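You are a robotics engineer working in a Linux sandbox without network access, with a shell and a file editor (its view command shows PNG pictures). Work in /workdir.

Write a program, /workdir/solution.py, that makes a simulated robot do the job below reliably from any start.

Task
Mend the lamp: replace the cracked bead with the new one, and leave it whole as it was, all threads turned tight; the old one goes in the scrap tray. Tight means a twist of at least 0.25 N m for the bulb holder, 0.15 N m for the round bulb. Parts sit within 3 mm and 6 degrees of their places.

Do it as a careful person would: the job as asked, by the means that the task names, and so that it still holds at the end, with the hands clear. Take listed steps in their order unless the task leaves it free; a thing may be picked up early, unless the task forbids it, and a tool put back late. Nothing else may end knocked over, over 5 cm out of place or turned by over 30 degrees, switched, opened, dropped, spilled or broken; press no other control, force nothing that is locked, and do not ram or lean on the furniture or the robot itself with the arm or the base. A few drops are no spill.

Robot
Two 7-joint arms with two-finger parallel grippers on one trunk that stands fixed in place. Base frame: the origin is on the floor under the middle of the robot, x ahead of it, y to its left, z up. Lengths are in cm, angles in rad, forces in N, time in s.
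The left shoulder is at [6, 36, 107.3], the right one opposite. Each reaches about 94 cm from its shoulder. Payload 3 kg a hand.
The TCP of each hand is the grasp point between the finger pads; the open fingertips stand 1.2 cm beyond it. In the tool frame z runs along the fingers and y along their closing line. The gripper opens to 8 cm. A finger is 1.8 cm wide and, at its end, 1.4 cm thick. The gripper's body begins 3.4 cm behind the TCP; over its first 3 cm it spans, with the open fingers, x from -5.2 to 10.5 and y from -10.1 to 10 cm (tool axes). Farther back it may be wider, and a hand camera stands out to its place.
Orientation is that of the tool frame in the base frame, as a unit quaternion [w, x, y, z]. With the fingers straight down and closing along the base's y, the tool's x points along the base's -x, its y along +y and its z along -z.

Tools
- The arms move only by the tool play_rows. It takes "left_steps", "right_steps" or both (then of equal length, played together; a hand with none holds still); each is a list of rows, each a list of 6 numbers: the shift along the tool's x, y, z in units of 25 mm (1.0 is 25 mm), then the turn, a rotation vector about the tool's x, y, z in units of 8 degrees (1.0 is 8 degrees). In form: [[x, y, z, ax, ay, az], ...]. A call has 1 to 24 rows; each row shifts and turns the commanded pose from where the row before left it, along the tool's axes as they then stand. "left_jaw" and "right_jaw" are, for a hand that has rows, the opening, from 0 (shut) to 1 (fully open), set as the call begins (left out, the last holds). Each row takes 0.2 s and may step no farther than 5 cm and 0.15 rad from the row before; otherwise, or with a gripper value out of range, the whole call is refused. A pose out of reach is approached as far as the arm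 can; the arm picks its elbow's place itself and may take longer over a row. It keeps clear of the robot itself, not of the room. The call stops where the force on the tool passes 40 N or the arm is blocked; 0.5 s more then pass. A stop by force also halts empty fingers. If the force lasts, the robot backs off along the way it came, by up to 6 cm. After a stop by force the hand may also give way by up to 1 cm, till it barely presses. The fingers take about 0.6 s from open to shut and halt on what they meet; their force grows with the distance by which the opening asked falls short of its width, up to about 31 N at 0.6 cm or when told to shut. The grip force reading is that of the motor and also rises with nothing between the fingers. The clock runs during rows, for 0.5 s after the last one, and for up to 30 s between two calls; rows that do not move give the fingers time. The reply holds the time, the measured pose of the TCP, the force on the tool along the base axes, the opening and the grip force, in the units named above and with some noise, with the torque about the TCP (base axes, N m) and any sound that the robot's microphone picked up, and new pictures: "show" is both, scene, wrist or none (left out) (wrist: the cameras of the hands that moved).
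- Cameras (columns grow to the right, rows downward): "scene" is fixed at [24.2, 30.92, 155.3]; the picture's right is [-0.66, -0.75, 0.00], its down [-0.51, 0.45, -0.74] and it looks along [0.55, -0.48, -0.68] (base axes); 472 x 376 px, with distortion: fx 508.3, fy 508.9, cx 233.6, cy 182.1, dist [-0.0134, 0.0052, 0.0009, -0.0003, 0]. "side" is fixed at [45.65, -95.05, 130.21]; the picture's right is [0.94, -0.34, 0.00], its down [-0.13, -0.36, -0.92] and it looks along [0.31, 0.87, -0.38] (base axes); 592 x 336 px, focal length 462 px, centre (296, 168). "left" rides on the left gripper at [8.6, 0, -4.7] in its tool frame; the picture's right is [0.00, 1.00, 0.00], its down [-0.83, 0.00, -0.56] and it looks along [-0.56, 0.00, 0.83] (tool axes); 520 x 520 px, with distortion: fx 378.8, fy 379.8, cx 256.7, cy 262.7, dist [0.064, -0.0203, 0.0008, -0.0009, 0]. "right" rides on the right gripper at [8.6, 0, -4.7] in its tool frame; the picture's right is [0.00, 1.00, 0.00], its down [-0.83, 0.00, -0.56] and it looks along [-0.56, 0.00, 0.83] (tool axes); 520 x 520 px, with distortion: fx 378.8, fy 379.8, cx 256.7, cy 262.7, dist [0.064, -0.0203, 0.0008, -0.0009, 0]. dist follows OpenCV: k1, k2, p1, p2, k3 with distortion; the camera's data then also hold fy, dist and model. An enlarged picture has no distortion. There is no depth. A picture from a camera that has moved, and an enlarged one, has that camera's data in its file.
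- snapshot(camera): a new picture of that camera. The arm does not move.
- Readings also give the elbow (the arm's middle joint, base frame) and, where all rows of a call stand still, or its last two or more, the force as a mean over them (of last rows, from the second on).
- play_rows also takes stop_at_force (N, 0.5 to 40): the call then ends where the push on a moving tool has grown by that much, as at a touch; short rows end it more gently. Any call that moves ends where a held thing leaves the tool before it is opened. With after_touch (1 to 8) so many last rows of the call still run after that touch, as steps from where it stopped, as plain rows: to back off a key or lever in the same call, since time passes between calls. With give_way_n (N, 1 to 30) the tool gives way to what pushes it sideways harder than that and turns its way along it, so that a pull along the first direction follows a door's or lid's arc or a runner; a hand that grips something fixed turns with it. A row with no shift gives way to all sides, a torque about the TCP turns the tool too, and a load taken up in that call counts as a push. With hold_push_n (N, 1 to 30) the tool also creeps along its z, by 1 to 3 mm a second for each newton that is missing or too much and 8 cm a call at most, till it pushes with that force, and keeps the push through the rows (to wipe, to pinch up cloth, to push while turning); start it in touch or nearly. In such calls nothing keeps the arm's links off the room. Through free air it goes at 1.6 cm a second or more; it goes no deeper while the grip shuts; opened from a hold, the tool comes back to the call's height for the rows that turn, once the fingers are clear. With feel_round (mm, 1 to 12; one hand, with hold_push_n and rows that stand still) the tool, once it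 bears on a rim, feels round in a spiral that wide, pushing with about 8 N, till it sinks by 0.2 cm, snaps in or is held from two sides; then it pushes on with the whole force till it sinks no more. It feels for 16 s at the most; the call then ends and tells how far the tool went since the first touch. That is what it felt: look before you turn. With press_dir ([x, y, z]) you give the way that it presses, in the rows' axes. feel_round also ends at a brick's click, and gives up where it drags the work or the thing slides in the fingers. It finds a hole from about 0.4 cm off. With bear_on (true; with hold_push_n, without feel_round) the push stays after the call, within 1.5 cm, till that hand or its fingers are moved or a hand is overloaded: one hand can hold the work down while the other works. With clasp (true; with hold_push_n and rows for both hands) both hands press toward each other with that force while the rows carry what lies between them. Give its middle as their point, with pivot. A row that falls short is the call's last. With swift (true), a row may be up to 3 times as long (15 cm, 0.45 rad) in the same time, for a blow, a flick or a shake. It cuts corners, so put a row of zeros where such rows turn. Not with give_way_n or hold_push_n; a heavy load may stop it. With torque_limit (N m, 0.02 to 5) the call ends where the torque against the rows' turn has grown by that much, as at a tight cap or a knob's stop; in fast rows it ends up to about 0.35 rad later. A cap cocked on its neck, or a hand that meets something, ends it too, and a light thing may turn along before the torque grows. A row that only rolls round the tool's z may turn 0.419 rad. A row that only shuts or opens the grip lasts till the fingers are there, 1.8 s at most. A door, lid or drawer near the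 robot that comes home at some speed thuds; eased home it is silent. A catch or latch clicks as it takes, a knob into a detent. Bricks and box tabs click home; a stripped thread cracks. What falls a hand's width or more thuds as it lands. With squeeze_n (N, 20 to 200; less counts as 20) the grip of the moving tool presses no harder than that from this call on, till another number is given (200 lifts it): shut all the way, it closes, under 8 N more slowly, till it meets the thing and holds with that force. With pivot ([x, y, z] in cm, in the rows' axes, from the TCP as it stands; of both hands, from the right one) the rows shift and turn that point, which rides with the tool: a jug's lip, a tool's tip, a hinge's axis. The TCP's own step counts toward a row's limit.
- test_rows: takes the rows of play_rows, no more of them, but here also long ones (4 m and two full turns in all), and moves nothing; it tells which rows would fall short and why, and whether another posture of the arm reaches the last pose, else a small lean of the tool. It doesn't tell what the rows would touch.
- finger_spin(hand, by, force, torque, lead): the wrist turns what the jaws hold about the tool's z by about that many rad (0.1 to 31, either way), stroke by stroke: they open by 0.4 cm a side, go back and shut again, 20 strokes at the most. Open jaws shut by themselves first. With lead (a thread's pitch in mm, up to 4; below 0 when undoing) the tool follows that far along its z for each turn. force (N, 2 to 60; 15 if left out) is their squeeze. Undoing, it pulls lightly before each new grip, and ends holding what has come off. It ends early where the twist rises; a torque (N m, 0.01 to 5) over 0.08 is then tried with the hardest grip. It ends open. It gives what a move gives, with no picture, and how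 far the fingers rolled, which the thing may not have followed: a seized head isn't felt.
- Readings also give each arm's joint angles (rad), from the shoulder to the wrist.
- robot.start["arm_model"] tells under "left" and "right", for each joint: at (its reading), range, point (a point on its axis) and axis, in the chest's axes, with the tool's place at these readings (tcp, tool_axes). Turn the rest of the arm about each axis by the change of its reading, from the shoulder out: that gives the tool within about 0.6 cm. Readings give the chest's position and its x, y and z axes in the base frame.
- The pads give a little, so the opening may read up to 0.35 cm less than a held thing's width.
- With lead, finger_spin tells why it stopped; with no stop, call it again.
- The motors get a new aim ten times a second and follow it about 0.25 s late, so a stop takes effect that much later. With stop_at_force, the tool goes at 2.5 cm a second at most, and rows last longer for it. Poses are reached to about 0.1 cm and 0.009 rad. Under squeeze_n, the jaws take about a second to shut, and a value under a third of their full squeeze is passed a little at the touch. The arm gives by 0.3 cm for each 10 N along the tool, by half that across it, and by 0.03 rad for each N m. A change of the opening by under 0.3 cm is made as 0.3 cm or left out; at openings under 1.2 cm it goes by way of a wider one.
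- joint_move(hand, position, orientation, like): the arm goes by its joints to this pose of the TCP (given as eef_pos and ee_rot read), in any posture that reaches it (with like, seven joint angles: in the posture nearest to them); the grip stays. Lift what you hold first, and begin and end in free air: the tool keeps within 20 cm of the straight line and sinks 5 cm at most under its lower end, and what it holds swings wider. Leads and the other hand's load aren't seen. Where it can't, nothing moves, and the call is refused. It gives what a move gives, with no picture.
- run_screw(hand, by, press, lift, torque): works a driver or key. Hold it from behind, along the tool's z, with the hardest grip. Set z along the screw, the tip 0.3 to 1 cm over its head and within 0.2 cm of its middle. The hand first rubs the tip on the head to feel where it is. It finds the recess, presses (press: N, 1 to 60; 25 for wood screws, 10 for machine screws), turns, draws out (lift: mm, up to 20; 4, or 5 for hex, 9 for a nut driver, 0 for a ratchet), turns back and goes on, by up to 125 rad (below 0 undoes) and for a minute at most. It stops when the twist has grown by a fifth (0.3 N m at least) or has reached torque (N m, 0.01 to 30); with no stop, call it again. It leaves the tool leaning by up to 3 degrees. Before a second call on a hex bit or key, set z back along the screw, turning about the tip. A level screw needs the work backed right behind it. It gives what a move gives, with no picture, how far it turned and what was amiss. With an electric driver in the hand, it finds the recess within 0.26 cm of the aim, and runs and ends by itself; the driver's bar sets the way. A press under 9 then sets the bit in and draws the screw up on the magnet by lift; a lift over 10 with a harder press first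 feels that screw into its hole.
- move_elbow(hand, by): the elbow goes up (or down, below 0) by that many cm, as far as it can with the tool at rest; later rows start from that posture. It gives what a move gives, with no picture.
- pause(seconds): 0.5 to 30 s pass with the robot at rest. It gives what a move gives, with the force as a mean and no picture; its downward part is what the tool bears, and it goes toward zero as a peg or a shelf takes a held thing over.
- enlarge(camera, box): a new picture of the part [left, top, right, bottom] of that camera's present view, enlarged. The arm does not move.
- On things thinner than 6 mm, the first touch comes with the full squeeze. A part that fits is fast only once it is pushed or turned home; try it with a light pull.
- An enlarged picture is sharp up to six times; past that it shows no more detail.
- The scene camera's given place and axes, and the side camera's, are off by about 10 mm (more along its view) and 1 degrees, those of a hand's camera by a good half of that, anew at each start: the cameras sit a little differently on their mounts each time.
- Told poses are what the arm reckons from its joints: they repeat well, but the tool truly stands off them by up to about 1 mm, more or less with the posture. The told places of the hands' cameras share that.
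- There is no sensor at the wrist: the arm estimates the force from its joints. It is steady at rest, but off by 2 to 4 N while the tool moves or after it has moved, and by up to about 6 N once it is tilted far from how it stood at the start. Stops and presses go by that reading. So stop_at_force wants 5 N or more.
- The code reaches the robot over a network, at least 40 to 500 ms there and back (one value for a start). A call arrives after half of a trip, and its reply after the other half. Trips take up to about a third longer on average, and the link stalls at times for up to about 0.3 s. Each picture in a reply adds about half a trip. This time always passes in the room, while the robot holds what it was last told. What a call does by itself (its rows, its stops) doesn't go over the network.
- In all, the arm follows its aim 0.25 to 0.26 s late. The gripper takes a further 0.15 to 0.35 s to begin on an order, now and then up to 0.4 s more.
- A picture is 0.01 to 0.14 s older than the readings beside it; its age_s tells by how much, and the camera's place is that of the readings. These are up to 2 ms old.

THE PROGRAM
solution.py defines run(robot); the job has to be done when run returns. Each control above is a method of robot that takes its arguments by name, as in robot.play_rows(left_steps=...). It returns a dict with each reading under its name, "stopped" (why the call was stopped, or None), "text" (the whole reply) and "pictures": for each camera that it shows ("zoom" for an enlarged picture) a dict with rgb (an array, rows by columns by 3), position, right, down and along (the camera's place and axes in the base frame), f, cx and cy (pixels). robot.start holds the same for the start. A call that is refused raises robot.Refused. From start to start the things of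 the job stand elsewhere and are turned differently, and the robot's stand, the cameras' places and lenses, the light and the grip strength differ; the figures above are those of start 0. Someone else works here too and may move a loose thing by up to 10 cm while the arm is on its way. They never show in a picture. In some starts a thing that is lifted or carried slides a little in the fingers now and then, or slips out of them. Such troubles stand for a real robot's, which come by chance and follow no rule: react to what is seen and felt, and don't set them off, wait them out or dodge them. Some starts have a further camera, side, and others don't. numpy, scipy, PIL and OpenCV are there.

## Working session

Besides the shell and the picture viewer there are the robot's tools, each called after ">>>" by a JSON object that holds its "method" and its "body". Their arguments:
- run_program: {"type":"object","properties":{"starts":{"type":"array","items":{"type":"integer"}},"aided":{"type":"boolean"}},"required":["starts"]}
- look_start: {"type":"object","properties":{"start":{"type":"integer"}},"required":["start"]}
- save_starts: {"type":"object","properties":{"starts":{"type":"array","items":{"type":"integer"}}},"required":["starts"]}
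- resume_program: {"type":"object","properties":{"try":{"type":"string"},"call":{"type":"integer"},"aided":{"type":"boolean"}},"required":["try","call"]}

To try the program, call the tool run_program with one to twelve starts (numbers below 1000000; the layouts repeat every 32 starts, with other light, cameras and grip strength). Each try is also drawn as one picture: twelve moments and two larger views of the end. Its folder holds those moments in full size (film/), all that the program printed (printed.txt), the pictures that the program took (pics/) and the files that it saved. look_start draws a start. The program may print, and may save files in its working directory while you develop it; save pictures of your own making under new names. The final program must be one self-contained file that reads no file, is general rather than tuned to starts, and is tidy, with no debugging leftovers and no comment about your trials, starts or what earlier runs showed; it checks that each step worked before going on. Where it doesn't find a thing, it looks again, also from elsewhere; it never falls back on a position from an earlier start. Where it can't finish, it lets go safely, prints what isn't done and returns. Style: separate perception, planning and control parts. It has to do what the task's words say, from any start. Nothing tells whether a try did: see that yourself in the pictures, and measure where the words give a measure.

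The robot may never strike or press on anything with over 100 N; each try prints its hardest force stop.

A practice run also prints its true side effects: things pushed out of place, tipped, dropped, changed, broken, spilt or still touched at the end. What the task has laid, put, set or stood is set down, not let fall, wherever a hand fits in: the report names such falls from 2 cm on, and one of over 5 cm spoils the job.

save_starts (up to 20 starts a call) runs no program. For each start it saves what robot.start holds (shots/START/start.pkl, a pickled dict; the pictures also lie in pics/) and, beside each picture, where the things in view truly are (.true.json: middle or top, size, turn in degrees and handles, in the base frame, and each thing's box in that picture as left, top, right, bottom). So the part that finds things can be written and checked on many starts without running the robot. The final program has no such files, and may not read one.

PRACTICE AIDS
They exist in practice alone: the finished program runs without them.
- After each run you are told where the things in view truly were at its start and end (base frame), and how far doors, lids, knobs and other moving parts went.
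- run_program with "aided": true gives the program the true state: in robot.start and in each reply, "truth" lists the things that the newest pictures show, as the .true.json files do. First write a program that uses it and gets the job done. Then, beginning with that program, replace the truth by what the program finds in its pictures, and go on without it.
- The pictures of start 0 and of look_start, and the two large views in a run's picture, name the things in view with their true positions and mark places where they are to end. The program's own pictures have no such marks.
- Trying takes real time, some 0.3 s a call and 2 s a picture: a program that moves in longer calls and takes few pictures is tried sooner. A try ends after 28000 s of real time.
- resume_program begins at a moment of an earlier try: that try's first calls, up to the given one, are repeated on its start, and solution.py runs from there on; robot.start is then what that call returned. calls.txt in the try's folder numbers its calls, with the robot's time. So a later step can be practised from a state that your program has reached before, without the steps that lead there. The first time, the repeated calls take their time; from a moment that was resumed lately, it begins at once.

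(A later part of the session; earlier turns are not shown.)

```bash
cd /workdir && ls && wc -l src/* solution.py && cat src/00_head.py src/20_planning.py
```

```text
dev
montage.py
old
pics
runs
shots
solution.py
src
start0
tools_summary.py
view
   171 src/00_head.py
   489 src/10_perception.py
   300 src/20_planning.py
   164 src/30_control.py
   465 src/40_job.py
  1681 solution.py
  3270 total
"""Mend the bead lamp.

The right hand unscrews the lamp's top (holder, shade and bulb in one piece) and sets it aside
with the collar and the ring, swaps the cracked bead for the new one, builds the lamp up again
and turns it tight. The left hand helps where a part or the tray is beyond the right one's reach.

Lengths are in cm, in the base frame unless said otherwise. A pose is the 6-vector
(x, y, z, lean x, lean y, spin): the thing is spun about the vertical and then leant by a level
rotation vector. With neither, a part stands upright and a hand points down.
"""
from dataclasses import dataclass, field, replace
from functools import cached_property

import cv2
import numpy as np
from scipy import ndimage
from scipy.optimize import least_squares
from scipy.spatial.transform import Rotation


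# ======================================================================================
# The lamp, and shared geometry
# ======================================================================================

@dataclass(frozen=True)
class Part:
    """A round part. Its pose is that of the middle of its underside; heights count from there."""
    name: str
    height: float
    radius: float
    width: float = 0.0      # between the fingers
    grip: float = 0.0       # height of the point that is gripped


NEW_BEAD = Part('new bead', 3.4, 2.3, 4.6, 1.7)
OLD_BEAD = Part('cracked bead', 3.4, 2.3, 4.6, 1.7)
RING = Part('ring', 1.0, 1.4, 2.8, 0.5)
COLLAR = Part('collar', 1.2, 1.2, 2.4, 0.6)
TOP = Part('lamp top', 8.8, 4.6, 4.5, 6.55)
BASE = Part('lamp base', 13.1, 6.3)
TRAY = Part('scrap tray', 2.2, 5.9)

FOOT_HEIGHT = 2.2
BASE_SEAT = 6.6             # where the bead sits on the base
SHADE_HEIGHT = 4.05
TRAY_SIZE = np.array([9.5, 8.5])
TRAY_FLOOR = 0.4
UP = np.array([0.0, 0.0, 1.0])
FINGERS_DOWN = np.diag([-1.0, 1.0, -1.0])


class Trouble(Exception):
    """A step did not work."""


def unit(v):
    return v / np.maximum(np.linalg.norm(v, axis=-1, keepdims=True), 1e-12)


def frame_of(pose):
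    """A part's axes, as columns, at one pose or many."""
    pose = np.asarray(pose, float)
    lean = Rotation.from_rotvec(pose[..., 3:6] * [1, 1, 0])
    spin = Rotation.from_rotvec(pose[..., 3:6] * UP)
    return (lean * spin).as_matrix()


def axes_of(pose):
    """The tool's axes, as columns, at one pose or many."""
    return frame_of(pose) @ FINGERS_DOWN


def lean_toward(axis):
    """The level rotation vector that takes the vertical to this axis."""
    return unit(np.cross(UP, axis))[..., :2] * np.arccos(np.clip(axis[..., 2:], -1, 1))


def pose_of(position, frame, spin_near=0.0):
    """The pose (or poses) with this frame whose spin is nearest to the given one."""
    lean = lean_toward(frame[..., 2])
    back = Rotation.from_rotvec(-np.insert(lean, 2, 0, axis=-1)).as_matrix() @ frame
    spin = np.arctan2(back[..., 1, 0], back[..., 0, 0])
    spin = spin + 2 * np.pi * np.round((spin_near - spin) / (2 * np.pi))
    return np.concatenate([position, lean, spin[..., None]], axis=-1)


def upright(point, spin=0.0):
    return np.array([*point[:3], 0, 0, spin], float)


def tilt_of(pose):
    return np.hypot(pose[..., 3], pose[..., 4])


def point_on(pose, height):
    """The point at this height on a part's axis."""
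    return pose[..., :3] + height * frame_of(pose)[..., 2]


def shifted(pose, by):
    """The pose (or poses), moved by a vector."""
    pose = np.array(pose, float)
    pose[..., :3] += by
    return pose


def at_height(pose, z):
    pose = np.array(pose, float)
    pose[..., 2] = z
    return pose


def backed_off(pose, distance):
    """The tool's pose, drawn back along the fingers."""
    return shifted(pose, -distance * axes_of(pose)[..., 2])


def apart(a, b):
    """The level distance between two points or poses."""
    return np.linalg.norm(np.asarray(a)[..., :2] - np.asarray(b)[..., :2], axis=-1)


@dataclass
class Scene:
    """What is known of the table and of the things on it."""
    table: object = None                            # a TableMap
    places: dict = field(default_factory=dict)      # the pose of each thing that is off the rod
    stack: list = field(default_factory=list)       # the loose parts on the rod, lowest first

    def seat(self, part=None):
        """Where this part sits on the rod, or where the next one will."""
        below = self.stack[:self.stack.index(part)] if part in self.stack else self.stack
        return shifted(self.places[BASE], UP * (BASE_SEAT + sum(p.height for p in below)))

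    def place(self, part):
        return self.seat(part) if part in self.stack else self.places.get(part)

    def things(self):
        """Every part whose place is known, with its pose."""
        return {**self.places, **{part: self.seat(part) for part in self.stack}}

    def forget(self, part):
        self.places.pop(part, None)
        if part in self.stack:
            self.stack.remove(part)

    def put(self, part, pose):
        """Note where a part is: on the rod or elsewhere."""
        self.forget(part)
        if part is not TRAY and apart(pose, self.places[BASE]) < 1.0:
            self.stack.append(part)
        else:
            self.places[part] = pose

    def level_at(self, point):
        """The height of what a small part rests on here: the lamp's foot, the tray's floor or the table."""
        if apart(point, self.places[BASE]) < BASE.radius - 0.3:
            return self.table.level + FOOT_HEIGHT
        return self.table.level + TRAY_FLOOR * self.in_tray(point)

    def in_tray(self, point):
        tray = self.places.get(TRAY)
        return tray is not None and bool(np.all(np.abs((point[:3] - tray[:3]) @ frame_of(tray))[:2] < TRAY_SIZE / 2))

    def rod_tip(self):
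        return point_on(self.places[BASE], BASE.height)

    def lamp_top(self):
        return max(self.rod_tip()[2], self.seat()[2])


# ======================================================================================
# Planning
# ======================================================================================

APPROACH = 5.0              # the hand looks and lines up this far short of a grip
STRETCHED = 0.467           # the elbow's angle when the arm is straight
AMPLE = 2.5                 # clearance beyond which more is no better
FAIR = 1.0                  # clearance under which the other arm is thought of
LEAST = 0.4                 # clearance under which a move is not made
PALM = 3.25                 # nothing between the fingers may come farther behind the TCP
RIGHTING = np.radians(66)   # how far a fallen part is turned up at one go
CAMERA, CAMERA_AXIS = np.array([8.6, 0, -4.7]), np.array([-0.56, 0, 0.83])

# Balls (x, y, z, radius in the tool frame) that fill the hand, its camera and the last link.
HAND = np.array([(0, y, -5.6, 2.2) for y in range(-8, 9, 2)]
                + [(0, y, -9.4, 3.2) for y in (-7, -3.5, 0, 3.5, 7)]
                + [(-3.4, 0, -6.5, 1.8), (9, 0, -5.5, 2.1), (6, 0, -8, 1.4)]
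                + [(0, 0, z, 4.6) for z in (-13, -16.5, -20.7, -24.5)])


def finger_balls(opening):
    y = opening / 2
    one = [(x, y + out, 1.2, 0) for x in (-0.9, 0.9) for out in (0, 1.4)]
    one += [(0, y + 1.0, -0.6, 1.1), (0, y + 1.3, -2.3, 1.3)]
    return np.vstack([one, np.array(one) * [1, -1, 1, 1]])


class Kinematics:
    """Foretells an arm's posture along many paths at once."""

    def __init__(self, readings, side):
        model = readings['arm_model'][side]
        chest = np.array(readings['chest axes']).T
        self.rest = np.array(model['at'])
        self.limits = np.array(model['range'])
        self.points = np.array(model['point']) @ chest.T + readings['chest position']
        self.axes = unit(np.array(model['axis']) @ chest.T)
        self.tcp = chest @ model['tcp'] + readings['chest position']
        self.tool = chest @ np.array(model['tool_axes']).T
        self.shoulder = self.points[0]
        self.outward = np.sign(self.shoulder[1])
        self.to_elbow = np.sign(self.axes[4] @ (self.points[3] - self.points[4]))
        self.to_inside = -self.outward * np.sign(self.axes[5, 1])

    def forward(self, joints):
        """TCP, tool axes, and each joint's point and axis, for rows of joint angles."""
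        turn = np.tile(np.eye(3), (len(joints), 1, 1))
        offset = np.zeros((len(joints), 3))
        points, axes = [], []
        for point, axis, angle in zip(self.points, self.axes, (joints - self.rest).T):
            points.append(turn @ point + offset)
            axes.append(turn @ axis)
            turn = turn @ Rotation.from_rotvec(np.outer(angle, axis)).as_matrix()
            offset = points[-1] - turn @ point
        return turn @ self.tcp + offset, turn @ self.tool, np.stack(points, 1), np.stack(axes, 1)

    def follow(self, joints, poses):
        """The joint angles that reach the poses with the least motion, and the cm that remain."""
        wanted = axes_of(poses)
        for _ in range(3):
            tcp, tool, points, axes = self.forward(joints)
            error = np.c_[(poses[:, :3] - tcp) / 100, np.cross(tool, wanted, axis=1).sum(2) / 2]
            columns = np.concatenate([np.cross(axes, tcp[:, None] - points) / 100, axes], 2)
            gram = columns.transpose(0, 2, 1) @ columns + 2e-5 * np.eye(6)
            step = (columns @ np.linalg.solve(gram, error[..., None]))[..., 0]
            joints = joints + np.clip(step, -0.3, 0.3)
        return joints, 100 * np.linalg.norm(error[:, :3], axis=1)

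    def balls(self, joints, fingers):
        """Centres and radii of balls that fill the fingers, the hand and the forearm."""
        tcp, tool, points, axes = self.forward(joints)
        local = np.vstack([fingers, HAND, (0, 6 * self.outward, -12.8, 3.2)])
        centres = tcp[:, None] + local[:, :3] @ tool.transpose(0, 2, 1)
        wrist, back, inward = points[:, 5], self.to_elbow * axes[:, 4], self.to_inside * axes[:, 5]
        arm = [((wrist + tcp - 20.7 * tool[..., 2]) / 2, 5.5), (wrist, 5.5), (wrist + 5 * inward, 5.5)]
        arm += [(wrist + k * back + 8.5 * inward, 4.6) for k in (0, 6, 12, 18)]
        arm += [(wrist + k * back, 6.0) for k in (22, 28, 34, 40)]
        return (np.concatenate([centres, np.stack([c for c, _ in arm], 1)], 1),
                np.r_[local[:, 3], [r for _, r in arm]])


@dataclass
class Plan:
    pose: np.ndarray
    margin: float           # the least clearance or spare reach on the way there


def attitudes(arm, point, pitches=(0,), rolls=(0,)):
    """Tool poses at a point for every spin that the wrist allows, and these pitches and rolls in degrees.

    A pitch turns the hand about its closing line, the camera going up; a roll tips that line.
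    """
    spins = arm.heading(point) + arm.model.outward * np.arange(-3.4, 1.9, 0.2)
    angles = np.stack(np.meshgrid(spins, np.radians(pitches), np.radians(rolls)), -1).reshape(-1, 3)
    return pose_of(np.tile(point[:3], (len(angles), 1)), Rotation.from_euler('ZYX', angles).as_matrix(), angles[:, 0])


class Planner:
    """Chooses poses and places so that the arms reach them and touch nothing on the way."""

    def __init__(self, scene):
        self.scene = scene

    # ---- ways and clearances

    def travel_height(self, held=None):
        return self.scene.lamp_top() + max(6.0, held.grip + 2.8 if held else 0.0)

    def gate(self, arm):
        """Where the hand comes to the table and leaves it: before the edge, well clear of the left corner."""
        table = self.scene.table
        point = [table.front - 6, min(arm.model.shoulder[1], table.left - 16), self.travel_height() + 6]
        return upright(point, arm.heading(point))

    def route(self, arm, goal):
        """Up, across, and down to just short of the goal (or goals)."""
        near, height = backed_off(goal, APPROACH), self.travel_height(arm.held)
        first = self.gate(arm) if arm.resting else at_height(arm.aim, max(arm.aim[2], height))
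        return [first, at_height(near, np.maximum(height, near[..., 2])), near]

    def columns(self, without):
        """The known things as upright cylinders: x, y, radius, top."""
        found = []
        for part, pose in self.scene.things().items():
            if part is BASE:
                x, y, z = pose[:3]
                found += [(x, y, BASE.radius, z + FOOT_HEIGHT), (x, y, 2.3, z + BASE_SEAT - 1)]
                found += [] if BASE in without else [(x, y, 0.6, z + BASE.height)]
            elif part is not TRAY and part not in without:
                for piece in SHAPES[part]:
                    points = piece.placed(pose).points
                    found.append((*points.mean(0)[:2], apart(points, points.mean(0)).max(), points[:, 2].max()))
        return found

    def distance(self, points, without=()):
        """From points to the nearest thing on or beside the table."""
        table, tray = self.scene.table, self.scene.places.get(TRAY)
        x, y, z = np.moveaxis(points, -1, 0)
        # A drying rack stands against the table's left edge and leans out over its front part.
        gaps = [(table.front + 26 - (z - table.level) / 3 - x, table.left + 1.5 - y)]
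        gaps += [(np.hypot(x - cx, y - cy) - radius, z - top) for cx, cy, radius, top in self.columns(without)]
        if tray is not None:
            to_wall = (np.abs((points - tray[:3]) @ frame_of(tray))[..., :2] - TRAY_SIZE / 2 + 0.15).max(-1)
            gaps.append((np.abs(to_wall) - 0.15, z - tray[2] - TRAY.height))
        return np.min([table.distance(points)] + [np.hypot(np.maximum(a, 0), np.maximum(b, 0)) for a, b in gaps], axis=0)

    def margins(self, arm, goals, opening, without=()):
        """For each goal, the least clearance or spare reach on the way there."""
        model, fingers = arm.model, finger_balls(opening)
        corners = [np.broadcast_to(p, goals.shape) for p in [arm.aim, *self.route(arm, goals), goals]]
        joints = np.tile(arm.joints, (len(goals), 1))
        margin = np.full(len(goals), AMPLE)
        for leg, steps in enumerate((6, 12, 4, 3)):
            for share in np.arange(1, steps + 1) / steps:
                joints, short = model.follow(joints, corners[leg] + share * (corners[leg + 1] - corners[leg]))
                if leg == 0:
                    continue
                centres, radii = model.balls(joints, fingers)
                clearance = self.distance(centres, without) - radii
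                above = centres[..., 2] - radii - self.scene.table.level
                to_limit = np.minimum(joints - model.limits[:, 0], model.limits[:, 1] - joints).min(1)
                margin = np.min([margin,
                                 clearance[:, :len(fingers)].min(1) * 4,
                                 clearance[:, len(fingers):].min(1),
                                 above[:, len(fingers):].min(1) + 0.7,
                                 (joints[:, 3] - STRETCHED - 0.15) * 9,
                                 (to_limit - 0.08) * 12,
                                 (0.3 - short) * 12], axis=0)
        return margin

    def best(self, arm, goals, opening, without=(), cost=0.0, limit=AMPLE):
        """The best of the goals; plain poses are preferred. The limit caps each goal's margin."""
        margin = np.minimum(self.margins(arm, goals, opening, without), limit)
        effort = 0.06 * np.abs(goals[:, 5] - arm.aim[5]) + 0.08 * np.abs(goals[:, 5] - arm.heading(goals))
        choice = np.argmax(margin - effort - 0.3 * tilt_of(goals) - cost - 10 * (margin < LEAST))
        return Plan(goals[choice], margin[choice])

    # ---- looking

    def vantage(self, arm, point, taken=(), distances=(30, 38)):
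        """A pose from which the camera has the point in its middle, from another side than those taken."""
        poses = attitudes(arm, point, (-20, 0, 20))
        poses = np.vstack([shifted(poses, -axes_of(poses) @ (CAMERA + d * CAMERA_AXIS)) for d in distances])
        poses = poses[poses[:, 2] > self.travel_height(arm.held) - 2]
        alike = sum(np.maximum(1.6 - np.abs(poses[:, 5] - pose[5]), 0) for pose in taken)
        return self.best(arm, poses, 8, cost=alike + 0.03 * np.linalg.norm(poses[:, :3] - point[:3], axis=1))

    # ---- taking

    def rise_for_rod(self, poses):
        """How much higher the hand must be for its palm to clear the rod's tip."""
        along = axes_of(poses)[..., 2]
        behind = ((poses[..., :3] - self.scene.rod_tip()) * along).sum(-1) + 0.45 * np.sin(tilt_of(poses))
        return np.maximum(behind - PALM, 0) / -along[..., 2]

    def round_part(self, part, place, poses, on_rod):
        """The poses, moved to where the fingers reach well round the part, and how far short of that they stay."""
        poses = np.array(poses)
        poses[..., :3] = point_on(place, part.grip) - axes_of(poses)[..., 2] * (-0.3 if part is TOP else 0.5)
        tips = poses[..., 2, None] + axes_of(poses)[..., 2, :] @ finger_balls(part.width)[[0, 1, 2, 3, 6, 7, 8, 9], :3].T
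        rise = np.maximum(solid(part, place)[:, 2].min() + 0.13 - tips.min(-1), 0)
        if on_rod:
            rise = np.maximum(rise, self.rise_for_rod(poses))
        return shifted(poses, rise[..., None] * UP), rise

    def grips(self, arm, part, place, poses, on_rod):
        """Grips with these attitudes, their costs, and the things that the hand may come close to."""
        poses, rise = self.round_part(part, place, poses, on_rod)
        return poses, 1.2 * rise, (part, BASE, *self.scene.stack) if on_rod else (part,)

    def grip(self, arm, part, for_rod=False):
        """The best grip on a part; for the rod, one in which it can be put on there."""
        scene = self.scene
        place, on_rod, opening = scene.place(part), part in scene.stack, part.width + 1.6
        if tilt_of(place) > 0.3:
            return self.righting_grip(arm, part)
        pitches = (0,) if on_rod and part is not OLD_BEAD else (-15, 0, 15, 30, 44)
        rolls = (-12, 0, 12) if part in (NEW_BEAD, OLD_BEAD) and not (on_rod or for_rod) else (0,)
        poses, cost, near = self.grips(arm, part, place, attitudes(arm, place, pitches, rolls), on_rod)
        cost = cost + 2 * np.abs(axes_of(poses)[:, 2, 1]) + (part not in (NEW_BEAD, OLD_BEAD)) * tilt_of(poses)
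        limit = AMPLE
        if for_rod:
            there, short, close = self.grips(arm, part, scene.seat(), attitudes(arm, scene.seat(), pitches), True)
            limit = self.margins(arm, there, opening, close).reshape(len(pitches), -1).max(1).repeat(len(poses) // len(pitches))
            cost = cost + 0.7 * short
        return self.best(arm, poses, opening, near, cost, limit)

    def righting_grip(self, arm, part):
        """A grip on a fallen part in which the hand can turn it toward upright, about the closing line."""
        place = self.scene.place(part)
        way = np.arctan2(-place[3], place[4])
        swing = min(tilt_of(place), RIGHTING)
        angles = np.array([(way + side * np.pi, pitch, 0) for side in range(-3, 4) for pitch in np.radians(np.arange(-30, 64, 6))])
        poses = pose_of(np.zeros((len(angles), 3)), Rotation.from_euler('ZYX', angles).as_matrix(), angles[:, 0])
        afterwards = angles[:, 1] - swing * np.cos(angles[:, 0] - way)
        askew = np.arccos(np.clip(frame_of(poses)[:, :, 2] @ frame_of(place)[:, 2], -1, 1))
        usable = (np.abs(poses[:, 5] - arm.heading(place)) < 3.5) & (askew < (1.2 if part is TOP else 2.2))
        usable &= (afterwards > (-0.7 if part is TOP else -0.45)) & (afterwards < 0.9)
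        if not usable.any():
            return Plan(place, -np.inf)
        poses, cost, near = self.grips(arm, part, place, poses[usable], False)
        return self.best(arm, poses, part.width + 1.6, near, cost + np.abs(afterwards[usable]))

    # ---- putting

    def placing(self, arm, point, without=()):
        """The best pose that has the held part upright on a point, or as nearly so as it can be turned."""
        tilt = max(arm.fallen - RIGHTING, 0)
        spins = attitudes(arm, point)[:, 5]
        turns = Rotation.from_rotvec(np.outer(spins - arm.load()[5], UP))
        lean = turns.apply([*unit(arm.load()[3:5]) * tilt, 0])[:, :2]
        places = np.c_[np.tile(point[:3], (len(spins), 1)), lean, spins]
        places[:, 2] += point[2] - solid(arm.held, places[0])[:, 2].min()
        return self.best(arm, arm.tool_for(places), arm.held.width + 1.4, without)

    def mounting(self, arm):
        return self.placing(arm, self.scene.seat(), (BASE, *self.scene.stack))

    def setting_aside(self, arm, users, avoid=()):
        """The best pose that has the held part on a free spot which the given arms reach."""
        plans = []
        for spot in [s for s in self.free_spots(arm.held, users) if all(apart(s, a) > 6 for a in avoid)][:60:5]:
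            plans.append(self.placing(arm, spot))
            if plans[-1].margin > 0.8 * AMPLE:
                break
        return max(plans, key=lambda p: p.margin, default=Plan(arm.aim, -np.inf))

    def discarding(self, arm):
        """The best pose that has the cracked bead on the tray's floor."""
        tray = self.scene.places[TRAY]
        held = arm.held is OLD_BEAD
        middle = axes_of(arm.pose).T @ (point_on(arm.load(), OLD_BEAD.grip) - arm.pose[:3]) if held else 0.5 * UP
        toward = unit((arm.model.shoulder - tray[:3]) * [1, 1, 0])
        poses = attitudes(arm, tray[:3] + UP * (TRAY_FLOOR + 2.0), (-15, 0, 15, 30, 44, 54), (-12, 0, 12))
        poses = shifted(poses, -axes_of(poses) @ middle)
        # A far tray may be reached only with the bead off its middle, or a little short of its floor.
        nearer, higher = np.repeat([(0, 0), (1.2, 0), (1.2, 0.6), (1.2, 1.2)], len(poses), axis=0).T
        poses = shifted(np.tile(poses, (4, 1)), np.outer(nearer, toward) + np.outer(higher, UP))
        up = axes_of(arm.pose).T @ frame_of(arm.load())[:, 2] if held else -UP
        tipped = np.arccos(np.clip(axes_of(poses)[:, 2] @ up, -1, 1))
        return self.best(arm, poses, OLD_BEAD.width + 0.6, (OLD_BEAD,), 0.4 * nearer + 1.5 * higher + 0.8 * tipped)

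    def free_spots(self, part, arms):
        """Free places on the table that these arms reach easily, the handiest first."""
        table, lamp = self.scene.table, self.scene.places[BASE]
        x, y = (g.ravel() for g in np.meshgrid(np.arange(table.front + 6, table.front + 34, 1.5),
                                               np.arange(lamp[1] - 36, table.left - 6, 1.5)))
        spots = np.c_[x, y, np.full(len(x), table.level)]
        room = self.distance(spots + UP, (part,)) - part.radius
        headroom = self.distance(spots + UP * (part.grip + 5), (part,))
        reach = np.max([apart(spots, arm.model.shoulder) for arm in arms], axis=0)
        cost = (0.12 * apart(spots, lamp) + 0.5 * np.maximum(5 - room, 0)
                + 0.5 * np.maximum(11 - headroom, 0) + 0.3 * np.maximum(table.front + 11 - x, 0)
                + 0.3 * np.maximum(y - table.left + 13, 0) + 0.3 * np.maximum(reach - 70, 0))
        if len(arms) == 1:
            cost += 0.25 * np.maximum(y - lamp[1] + 13, 0)
        usable = (room > 2.8) & (reach < 78)
        return spots[usable][np.argsort(cost[usable])]
```

```bash
cd /workdir && cat dev/sumry.py dev/hooks.py dev/offp.py dev/build.sh dev/ed.py
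```

```text
import sys,re,glob
for d in sorted(glob.glob(f'/workdir/runs/{sys.argv[1]}_start*'),key=lambda d:int(d.split('start')[1])):
    L=open(d+'/log.txt').read().split('\n'); calls=[l for l in L if l.startswith('      [')]
    t=calls[-1].split()[1] if calls else 0
    tr=[]; 
    for i,l in enumerate(L):
        if l.startswith('!') and not L[i-1].startswith('!'):
            n=next((re.search(r'\[(\d+)\]',x).group(1) for x in L[i::-1] if x.startswith('      [')),0); tr.append(f'[{n}] '+l[2:130])
    looks=sum(l.startswith('> look_at') for l in L); miss=[l.split('[')[0][12:].strip() for l in L if l.startswith('< spot') and '= False' in l and 'scrap' not in l]
    probes=[]; 
    for i,l in enumerate(L):
        if l.startswith('> thread_on'):
            j=next(k for k in range(i+1,len(L)) if L[k].startswith(('< thread_on','! thread_on')) or k==len(L)-1); probes.append(1+sum(x.startswith('> lift') for x in L[i:j]))
    hold=[l for l in calls if ' hold ' in l]; g=lambda l,k:int(re.search(k+r' (-?\d+)',l).group(1))
    M=[float(re.search(r' M (\S+)',l).group(1)) for l in calls[-40:] if ' r n1  [' in l]
    print(d.split('/')[-1],'t',t,'calls',len(calls),'looks',looks,'left' if any(' l n' in c for c in calls[3:]) else '','probes',probes,'Mmax',max(M,default=0),'foot %d>%d hold %d'%(g(hold[0],'foot'),g(hold[-1],'foot'),g(hold[-1],'hold')) if hold else '','unseen',{m:miss.count(m) for m in miss})
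    for x in tr[:6]: print('     ',x)
    for l in L:
        if 'MOVED' in l or 'Traceback' in l or 'Error' in l: print('     ',l[:150])


import builtins as _b, json as _json, functools as _ft, traceback as _tb, time as _time
np.set_printoptions(precision=2,suppress=True,linewidth=200)
_LOG=open('log.txt','w'); _IDX=open('index.jsonl','w')
TRUE_NAME={NEW_BEAD:'new bead',OLD_BEAD:'cracked bead',RING:'brass ring',COLLAR:'black collar',TOP:'bulb holder',BASE:'orange bead',TRAY:'scrap'}
def log(*a): _b.print(*a,file=_LOG,flush=True)
class DEV:
    truth={}; label=[]; n=0; t=0; last={}; job=None; before=[]
def _fmt(a):
    if isinstance(a,Part): return a.name
    if isinstance(a,Arm): return a.side
    if isinstance(a,Plan): return f'Plan({a.pose} m{a.margin:.1f})'
    if isinstance(a,Sighting): return f'Sight({a.pose} shown {a.shown:.2f} sup {a.support:.2f})'
    if isinstance(a,View): return 'view'
    if isinstance(a,np.ndarray): return str(a) if a.size<10 else f'<{a.shape}>'
    if isinstance(a,(float,np.floating)): return '%.2f'%a
    if isinstance(a,(list,tuple,set)): return '('+', '.join(_fmt(x) for x in list(a)[:4])+')'
    return 'fn' if callable(a) else str(a)[:60]
def _truth(o):
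    T=o.get('truth',[]); ob=[t for t in T if t['name']=='orange bead']
    if ob: DEV.truth['orange bead']=ob[0]
    for t in T:
        if t['name']=='brass ring' and ('orange bead' not in DEV.truth or abs(t['centre'][2]-80.1)<0.15 and apart(t['centre'],DEV.truth['orange bead']['centre'])<1): continue
        old=DEV.truth.get(t['name']); DEV.truth[t['name']]=t; c=lambda t:np.array(t.get('centre',t.get('top')))
        if old and t['name'] in('lamp leaflet','bulb stand','scrap') and np.linalg.norm(c(t)-c(old))>.25: log('   MOVED',t['name'],c(old),'->',c(t))
def _true(part):
    t=DEV.truth.get(TRUE_NAME[part])
    if t is None: return None
    return np.array([*t['top'][:2],74.]) if part is TRAY else np.array([*t['centre'][:2],74.]) if part is BASE else np.array(t['centre'])
def _err(part,pose):
    t=_true(part)
    if t is None or pose is None: return ''
    return 'ERR %s tilt %d/%s'%(point_on(pose,0 if part in(TRAY,BASE) else 1.7 if part is TOP else part.height/2)-t,np.degrees(tilt_of(pose)),DEV.truth[TRUE_NAME[part]].get('tilt'))
class Spy:
    def __init__(s,r): s.r=r; s.start=r.start; s.Refused=r.Refused; _truth(r.start); DEV.last=r.start
    def __getattr__(s,name):
        f=getattr(s.r,name)
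        def g(**k):
            for h in DEV.before: h(s.r,k)
            o=f(**k); DEV.n+=1; _truth(o)
            if 'right_eef_pos' in o:
                DEV.last=o; DEV.t=o['time']; h='left' if 'left_steps' in k or k.get('hand')=='left' else 'right'
                ex=[l for l in o['text'].split('\n') if not l.startswith(('left','right','chest','time','picture','Picture'))]
                now={t['name']:t for t in o.get('truth',[])}; hb=''
                if 'bulb holder' in now and 'marble lamp foot' in now and 87<now['bulb holder']['centre'][2]<89 and 92<o['right_eef_pos'][2]<94.5:
                    hb=' foot %d hold %d z%.1f'%(now['marble lamp foot']['yaw'],(now['bulb holder']['yaw']-now['marble lamp foot']['yaw']+180)%360-180,now['bulb holder']['foot_top_z'][0])
                log(f"      [{DEV.n}] {DEV.t:.1f} {h[0]} n{len(k.get(h+'_steps',[]))}",' '.join(f'{a}={_fmt(b)}' for a,b in k.items() if 'steps' not in a),np.array(o[h+'_eef_pos']),'F',np.array(o.get(h+'_mean force',o[h+'_wrist_force'])).round(1),'M',o[h+'_moment'][2],'w',o[h+'_width'],'q4 %.2f q7 %.2f'%(o[h+'_joint angles'][3],o[h+'_joint angles'][6])+hb,*(e[:130] for e in ex if 'show' not in k))
            for cam,p in (o.get('pictures') or {}).items():
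                J=DEV.job; a=getattr(J,cam) if cam in("left","right") else None
                _IDX.write(_json.dumps(dict(n=DEV.n,label=' / '.join(DEV.label),cam=cam,truth=DEV.truth,read={x:b for x,b in DEV.last.items() if x.startswith(('left','right'))},
                    state=dict(places={p.name:v.tolist() for p,v in J.scene.places.items()},stack=[p.name for p in J.scene.stack],held=a and a.held and [a.held.name,a.load().tolist()],mount=a and a.camera.mount.tolist(),grey=a and a.camera.grey is not None and a.camera.grey.tolist())))+'\n'); _IDX.flush()
            return o
        return g
def _trace(cls,*names,quiet=False):
    for n in names:
        def wrap(f,n=n):
            @_ft.wraps(f)
            def g(self,*a,**k):
                head=' '.join([n,*map(_fmt,a)]); t=_time.process_time()
                if not quiet: log('>',head)
                DEV.label.append(' '.join([n,*(x.name for x in a if isinstance(x,Part))]))
                try: r=f(self,*a,**k)
                except Exception as e: log(f'! {n}',type(e).__name__,e); raise
                finally: DEV.label.pop()
                ex=''
                if n=='spot': ex=('ROD ' if a[1] in self.scene.stack else '')+f'{self.scene.place(a[1])} '+_err(a[1],self.scene.place(a[1]))
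                if n=='in_hand': ex='shift %s '%(r-a[2])[:3]+_err(a[1],r)
                if n=='follow_base': ex=_err(BASE,self.scene.places[BASE])
                if n=='calibrate': ex=f'{a[0][0].camera.mount[:3]} {np.degrees(a[0][0].camera.mount[3:])} {a[0][0].camera.calibrated} '+_err(BASE,self.scene.places[BASE])
                if r is not None or quiet: log('<',head if quiet else n,'=',_fmt(r),ex,'cpu %.1f'%(_time.process_time()-t) if _time.process_time()-t>1 else '')
                return r
            return g
        setattr(cls,n,wrap(getattr(cls,n)))
_trace(Job,'move_aside','scrap','mount','tighten','check')
_trace(Hands,'reach_for','take','lift','let_go','set_aside','discard','thread_on','put_on_rod','recover')
_trace(Thread,'holds','undo','do_up')
_trace(Workspace,'rest','look_at','locate','survey')
_trace(Eyes,'find_lamp','calibrate','spot','in_hand','follow_base',quiet=True)
_trace(Planner,'grip','mounting','setting_aside','discarding','vantage',quiet=True)
_init=Job.__init__
def _ji(s,r): _init(s,r); DEV.job=s
Job.__init__=_ji
_run=run
def run(robot):
    spy=Spy(robot)
    try:
        _run(spy); DEV.label=['end']; spy.snapshot(camera='scene')
        for n in [*TRUE_NAME.values(),'round bulb','marble lamp foot']:
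            t=DEV.truth.get(n)
            if t: log('END',n,t.get('centre',t.get('top')),'tilt',t.get('tilt'),'yaw',t.get('yaw'))
    except Exception: log(_tb.format_exc()); _b.print(_tb.format_exc()[-600:])
# offline: planner on real surveys
import sys,pickle,time; sys.path.insert(0,'/workdir/dev'); sys.path.insert(0,'/workdir')
from off import *
exec(''.join(open('/workdir/src/'+f).read() for f in('20_planning.py','30_control.py','40_job.py')))
class FakeRobot:
    class Refused(Exception): pass
    def __init__(s,n): s.start=pickle.load(open(f'/workdir/shots/{n}/start.pkl','rb'))
def put(arm,pose):
    for p in np.linspace(arm.aim,pose,30): 
        j,short=arm.model.follow(arm.joints[None],p[None]); arm.joints=j[0]
    arm.aim=np.array(pose,float); arm.pose=arm.aim.copy(); return short
def setup(r):
    n=int(r.split('start')[1]); J=Job(FakeRobot(n)); sc,E=J.scene,J.space.eyes; cam=J.right.camera
    d=load(r); C=[i for i in d if i['label'] in('overview','calib')]; V=[view_of(i,cam) for i in C]
    assert E.find_lamp(V[:2])
    for k in (3,len(V)): E.calibrate(V[:k],1.5)
    E.map_table(V)
    for part in (TRAY,NEW_BEAD):
        ok=any(E.spot(v,part,sc.places[BASE]) for v in V[::-1])
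        print(r,part.name,ok,ok and (sc.places[part]-true(C[-1],part))[:3])
    E.map_table(V)
    return n,sc,cam
if __name__=='__main__':
    pickle.dump({r:setup(r) for r in RUNS},open('/workdir/dev/setup.pkl','wb'))
PARTS={p.name:p for p in TRUE_NAME}
def job_of(r,S={}):
    if not S: S.update(pickle.load(open('/workdir/dev/setup.pkl','rb')))
    n,sc,cam=S[r]; J=Job(FakeRobot(n)); J.scene.table=sc.table; J.scene.places={PARTS[p.name]:v.copy() for p,v in sc.places.items()}; J.scene.stack=[PARTS[p.name] for p in sc.stack]; J.right.camera=cam
    return J
def why(P,arm,goal,opening,without=()):
    model, fingers = arm.model, finger_balls(opening); goals=goal[None]
    corners = [np.broadcast_to(p, goals.shape) for p in [arm.aim, *P.route(arm, goals), goals]]
    joints = np.tile(arm.joints, (len(goals), 1)); out=[]
    for leg, steps in enumerate((6, 12, 4, 3)):
        for share in np.arange(1, steps + 1) / steps:
            joints, short = model.follow(joints, corners[leg] + share * (corners[leg + 1] - corners[leg]))
        centres, radii = model.balls(joints, fingers); c = (P.distance(centres, without) - radii)[0]; n=len(fingers)
        above = (centres[..., 2] - radii - P.scene.table.level)[0]
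        lim=np.minimum(joints - model.limits[:, 0], model.limits[:, 1] - joints)[0]
        k=n+c[n:].argmin()
        out.append('leg%d fing %.1f body %.1f(#%d %s) above %.1f q4 %.2f lim %.2f(%d) short %.2f'%(leg,c[:n].min()*4,c[k],k-n,centres[0,k].round(0),above[n:].min()+.7,joints[0,3],lim.min(),lim.argmin()+1,short[0]))
    return '\n      '.join(out[2:])
#!/bin/bash
cd /workdir
S="src/00_head.py src/10_perception.py src/20_planning.py src/30_control.py src/40_job.py"
case $1 in
 dev) cat $S dev/hooks.py $2 > solution.py;;
 final) cat $S > solution.py;;
esac
python -c "import ast;ast.parse(open('solution.py').read())" && wc -l solution.py
def sub(f,a,b):
    s=open(f).read(); assert s.count(a)==1,(f,a,s.count(a)); open(f,'w').write(s.replace(a,b))
def between(f,a,b,new):
    s=open(f).read(); assert s.count(a)==1,(a,s.count(a)); i=s.index(a); j=s.index(b,i+1); open(f,'w').write(s[:i]+new+s[j:])
H,P,PL,C,J=[f'/workdir/src/{n}.py' for n in('00_head','10_perception','20_planning','30_control','40_job')]
```

```bash
cd /workdir && cat src/30_control.py
```

```text
# ======================================================================================
# Control
# ======================================================================================

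MAX_ROWS = 24
FIRM = 12.0                 # N: a push that seats a part and is well above the noise of the force reading


class Arm:
    """One arm: its readings, the pose it was last told, what it holds, and its basic moves."""

    def __init__(self, robot, side):
        self.robot, self.side = robot, side
        self.model, self.camera = Kinematics(robot.start, side), Camera()
        self.read(robot.start)
        self.aim = self.pose.copy()
        self.resting = False
        self.held = None
        self.grasp = None       # the held part's axes and place in the tool frame
        self.fallen = 0.0       # its tilt when it was taken

    def heading(self, point):
        way = np.asarray(point)[..., :2] - self.model.shoulder[:2]
        return np.arctan2(way[..., 1], way[..., 0])

    def read(self, reply):
        def reading(name):
            return np.array(reply[f'{self.side}_{name}'], float)

        self.reply = reply
        self.joints, self.width = reading('joint angles'), float(reading('width'))
        self.force = reading('mean force' if f'{self.side}_mean force' in reply else 'wrist_force')
        self.twist = reading('moment')[2]
        position, axes = reading('eef_pos'), Rotation.from_quat(np.roll(reading('ee_rot'), -1)).as_matrix()
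        self.pose = pose_of(position, axes @ FINGERS_DOWN, self.heading(position) + self.model.outward * self.joints[6])

    # ---- the held part

    def hold(self, part, place):
        """Note that the part is in the fingers and has this pose now."""
        axes = axes_of(self.pose)
        self.held = part
        self.grasp = axes.T @ frame_of(np.r_[place[:5], self.pose[5]]), axes.T @ (place[:3] - self.pose[:3])

    def load(self):
        """The held part's pose."""
        axes = axes_of(self.pose)
        return pose_of(self.pose[:3] + axes @ self.grasp[1], axes @ self.grasp[0], self.pose[5])

    def tool_for(self, place):
        """The tool's pose (or poses) that has the held part at this one."""
        axes = frame_of(place) @ self.grasp[0].T
        return pose_of(place[..., :3] - axes @ self.grasp[1], axes @ FINGERS_DOWN, place[..., 5])

    def height_to_rest(self, level):
        """The TCP's height at which the held part would touch this level."""
        return self.pose[2] + level - solid(self.held, self.load())[:, 2].min()

    # ---- moves

    def play(self, poses, opening=None, **options):
        """Go through the poses, one to a row. Returns why the call was stopped, if it was."""
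        rows, last = [], self.aim
        for pose in poses:
            axes = axes_of(last)
            turn = Rotation.from_matrix(axes.T @ axes_of(pose)).as_rotvec()
            rows.append(np.round(np.r_[axes.T @ (pose - last)[:3] / 2.5, turn / np.radians(8)], 6).tolist())
            last = pose
        if opening is not None:
            options[f'{self.side}_jaw'] = float(np.clip(opening / 8, 0, 1))
        try:
            self.read(self.robot.play_rows(**{f'{self.side}_steps': rows}, **options))
        except self.robot.Refused as refusal:
            raise Trouble(f'a move of the {self.side} arm was refused: {refusal}') from None
        stopped = self.reply['stopped']
        self.aim = np.array(self.pose if stopped or 'hold_push_n' in options else last)
        if self.held and self.width < self.held.width - 0.9:
            part, self.held = self.held, None
            raise Trouble(f'the {part.name} slipped out of the fingers')
        return stopped

    def move(self, *corners, opening=None):
        """Through free air, easing in and out at each corner."""
        calls, last = [[]], self.aim
        for corner in corners:
            change = corner - last
            rows = max(np.linalg.norm(change[:3]) / 2.8, (np.hypot(*change[3:5]) + abs(change[5])) / 0.09)
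            pieces = int(rows // (MAX_ROWS - 1)) + 1
            share = np.arange(1, int(rows / pieces) + 2) / (int(rows / pieces) + 1)
            for piece in range(pieces):
                if len(calls[-1]) + len(share) > MAX_ROWS:
                    calls.append([])
                calls[-1] += list(last + np.outer(piece + share ** 2 * (3 - 2 * share), change) / pieces)
            last = corner
        self.resting = False
        for poses in calls:
            stopped = self.play(poses, opening)
            if stopped:
                raise Trouble(f'the {self.side} arm was stopped on its way: {stopped}')
        if np.linalg.norm((self.pose - self.aim)[:3]) > 0.4:
            self.aim = self.pose.copy()

    def settle(self, goal, within=0.1):
        """Move to the goal and take out what error is left."""
        self.move(goal)
        for _ in range(2):
            error = (goal - self.pose)[:3]
            if np.linalg.norm(error) > within:
                self.play([shifted(self.aim, error)] * 2)

    def sink_to(self, goal):
        """Come down on the goal, taking out the error without turning back, for friction would bring it in again."""
        self.move(shifted(goal, 1.4 * UP))
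        for height in (0.7, 0.0):
            self.play([shifted(goal, height * UP + (self.aim - self.pose)[:3])] * 2)

    def feel_toward(self, goal, step, force=6.0):
        """Go straight to the goal in short steps. True if something was met before it."""
        change = goal - self.aim
        count = int(max(np.linalg.norm(change[:3]) / step, np.linalg.norm(change[3:]) / 0.05)) + 1
        poses = list(np.linspace(self.aim, goal, count + 1)[1:])
        for first in range(0, count, MAX_ROWS):
            if self.play(poses[first:first + MAX_ROWS], stop_at_force=force):
                return True
        return False

    def lower(self, goal, beyond=0.9):
        """Lower the held part till it bears, at about the goal. Returns how far above that it ended."""
        if self.pose[2] > goal[2] + 1.3:
            self.feel_toward(shifted(goal, UP), 0.3, FIRM)
        for _ in range(4):
            if not self.feel_toward(shifted(goal, -beyond * UP), 0.1, FIRM) or self.pose[2] < goal[2] + 0.3:
                break
        return self.pose[2] - goal[2]

    def nudge(self, by):
        self.play([shifted(self.aim, by)] * 3)

    def set_opening(self, opening):
        self.play([self.aim], opening)

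    def shut_on(self, part):
        self.set_opening(0)
        if abs(self.width + 0.2 - part.width) > 0.45:
            raise Trouble(f'the fingers missed the {part.name}')

    def roll(self, angle, rise=0.0, **options):
        """Spin about the fingers' axis, anticlockwise seen from above."""
        goal = self.aim + [0, 0, rise, 0, 0, angle]
        return self.play(np.linspace(self.aim, goal, int(abs(angle) / 0.38) + 2)[1:], **options)

    def press(self, force, unloaded):
        """Bear down with this force, and with none sideways."""
        for _ in range(8):
            load = self.force - unloaded
            if abs(load[2] - force) < 0.05 * force + 1.9:
                return
            self.nudge([load[0] / 120, load[1] / 120, np.clip((load[2] - force) / 22, -0.4, 0.4)])

    def take_view(self):
        self.play([self.aim], show='wrist')
        return View(self.camera, self.reply['pictures'][self.side], self.pose, self.width)
```

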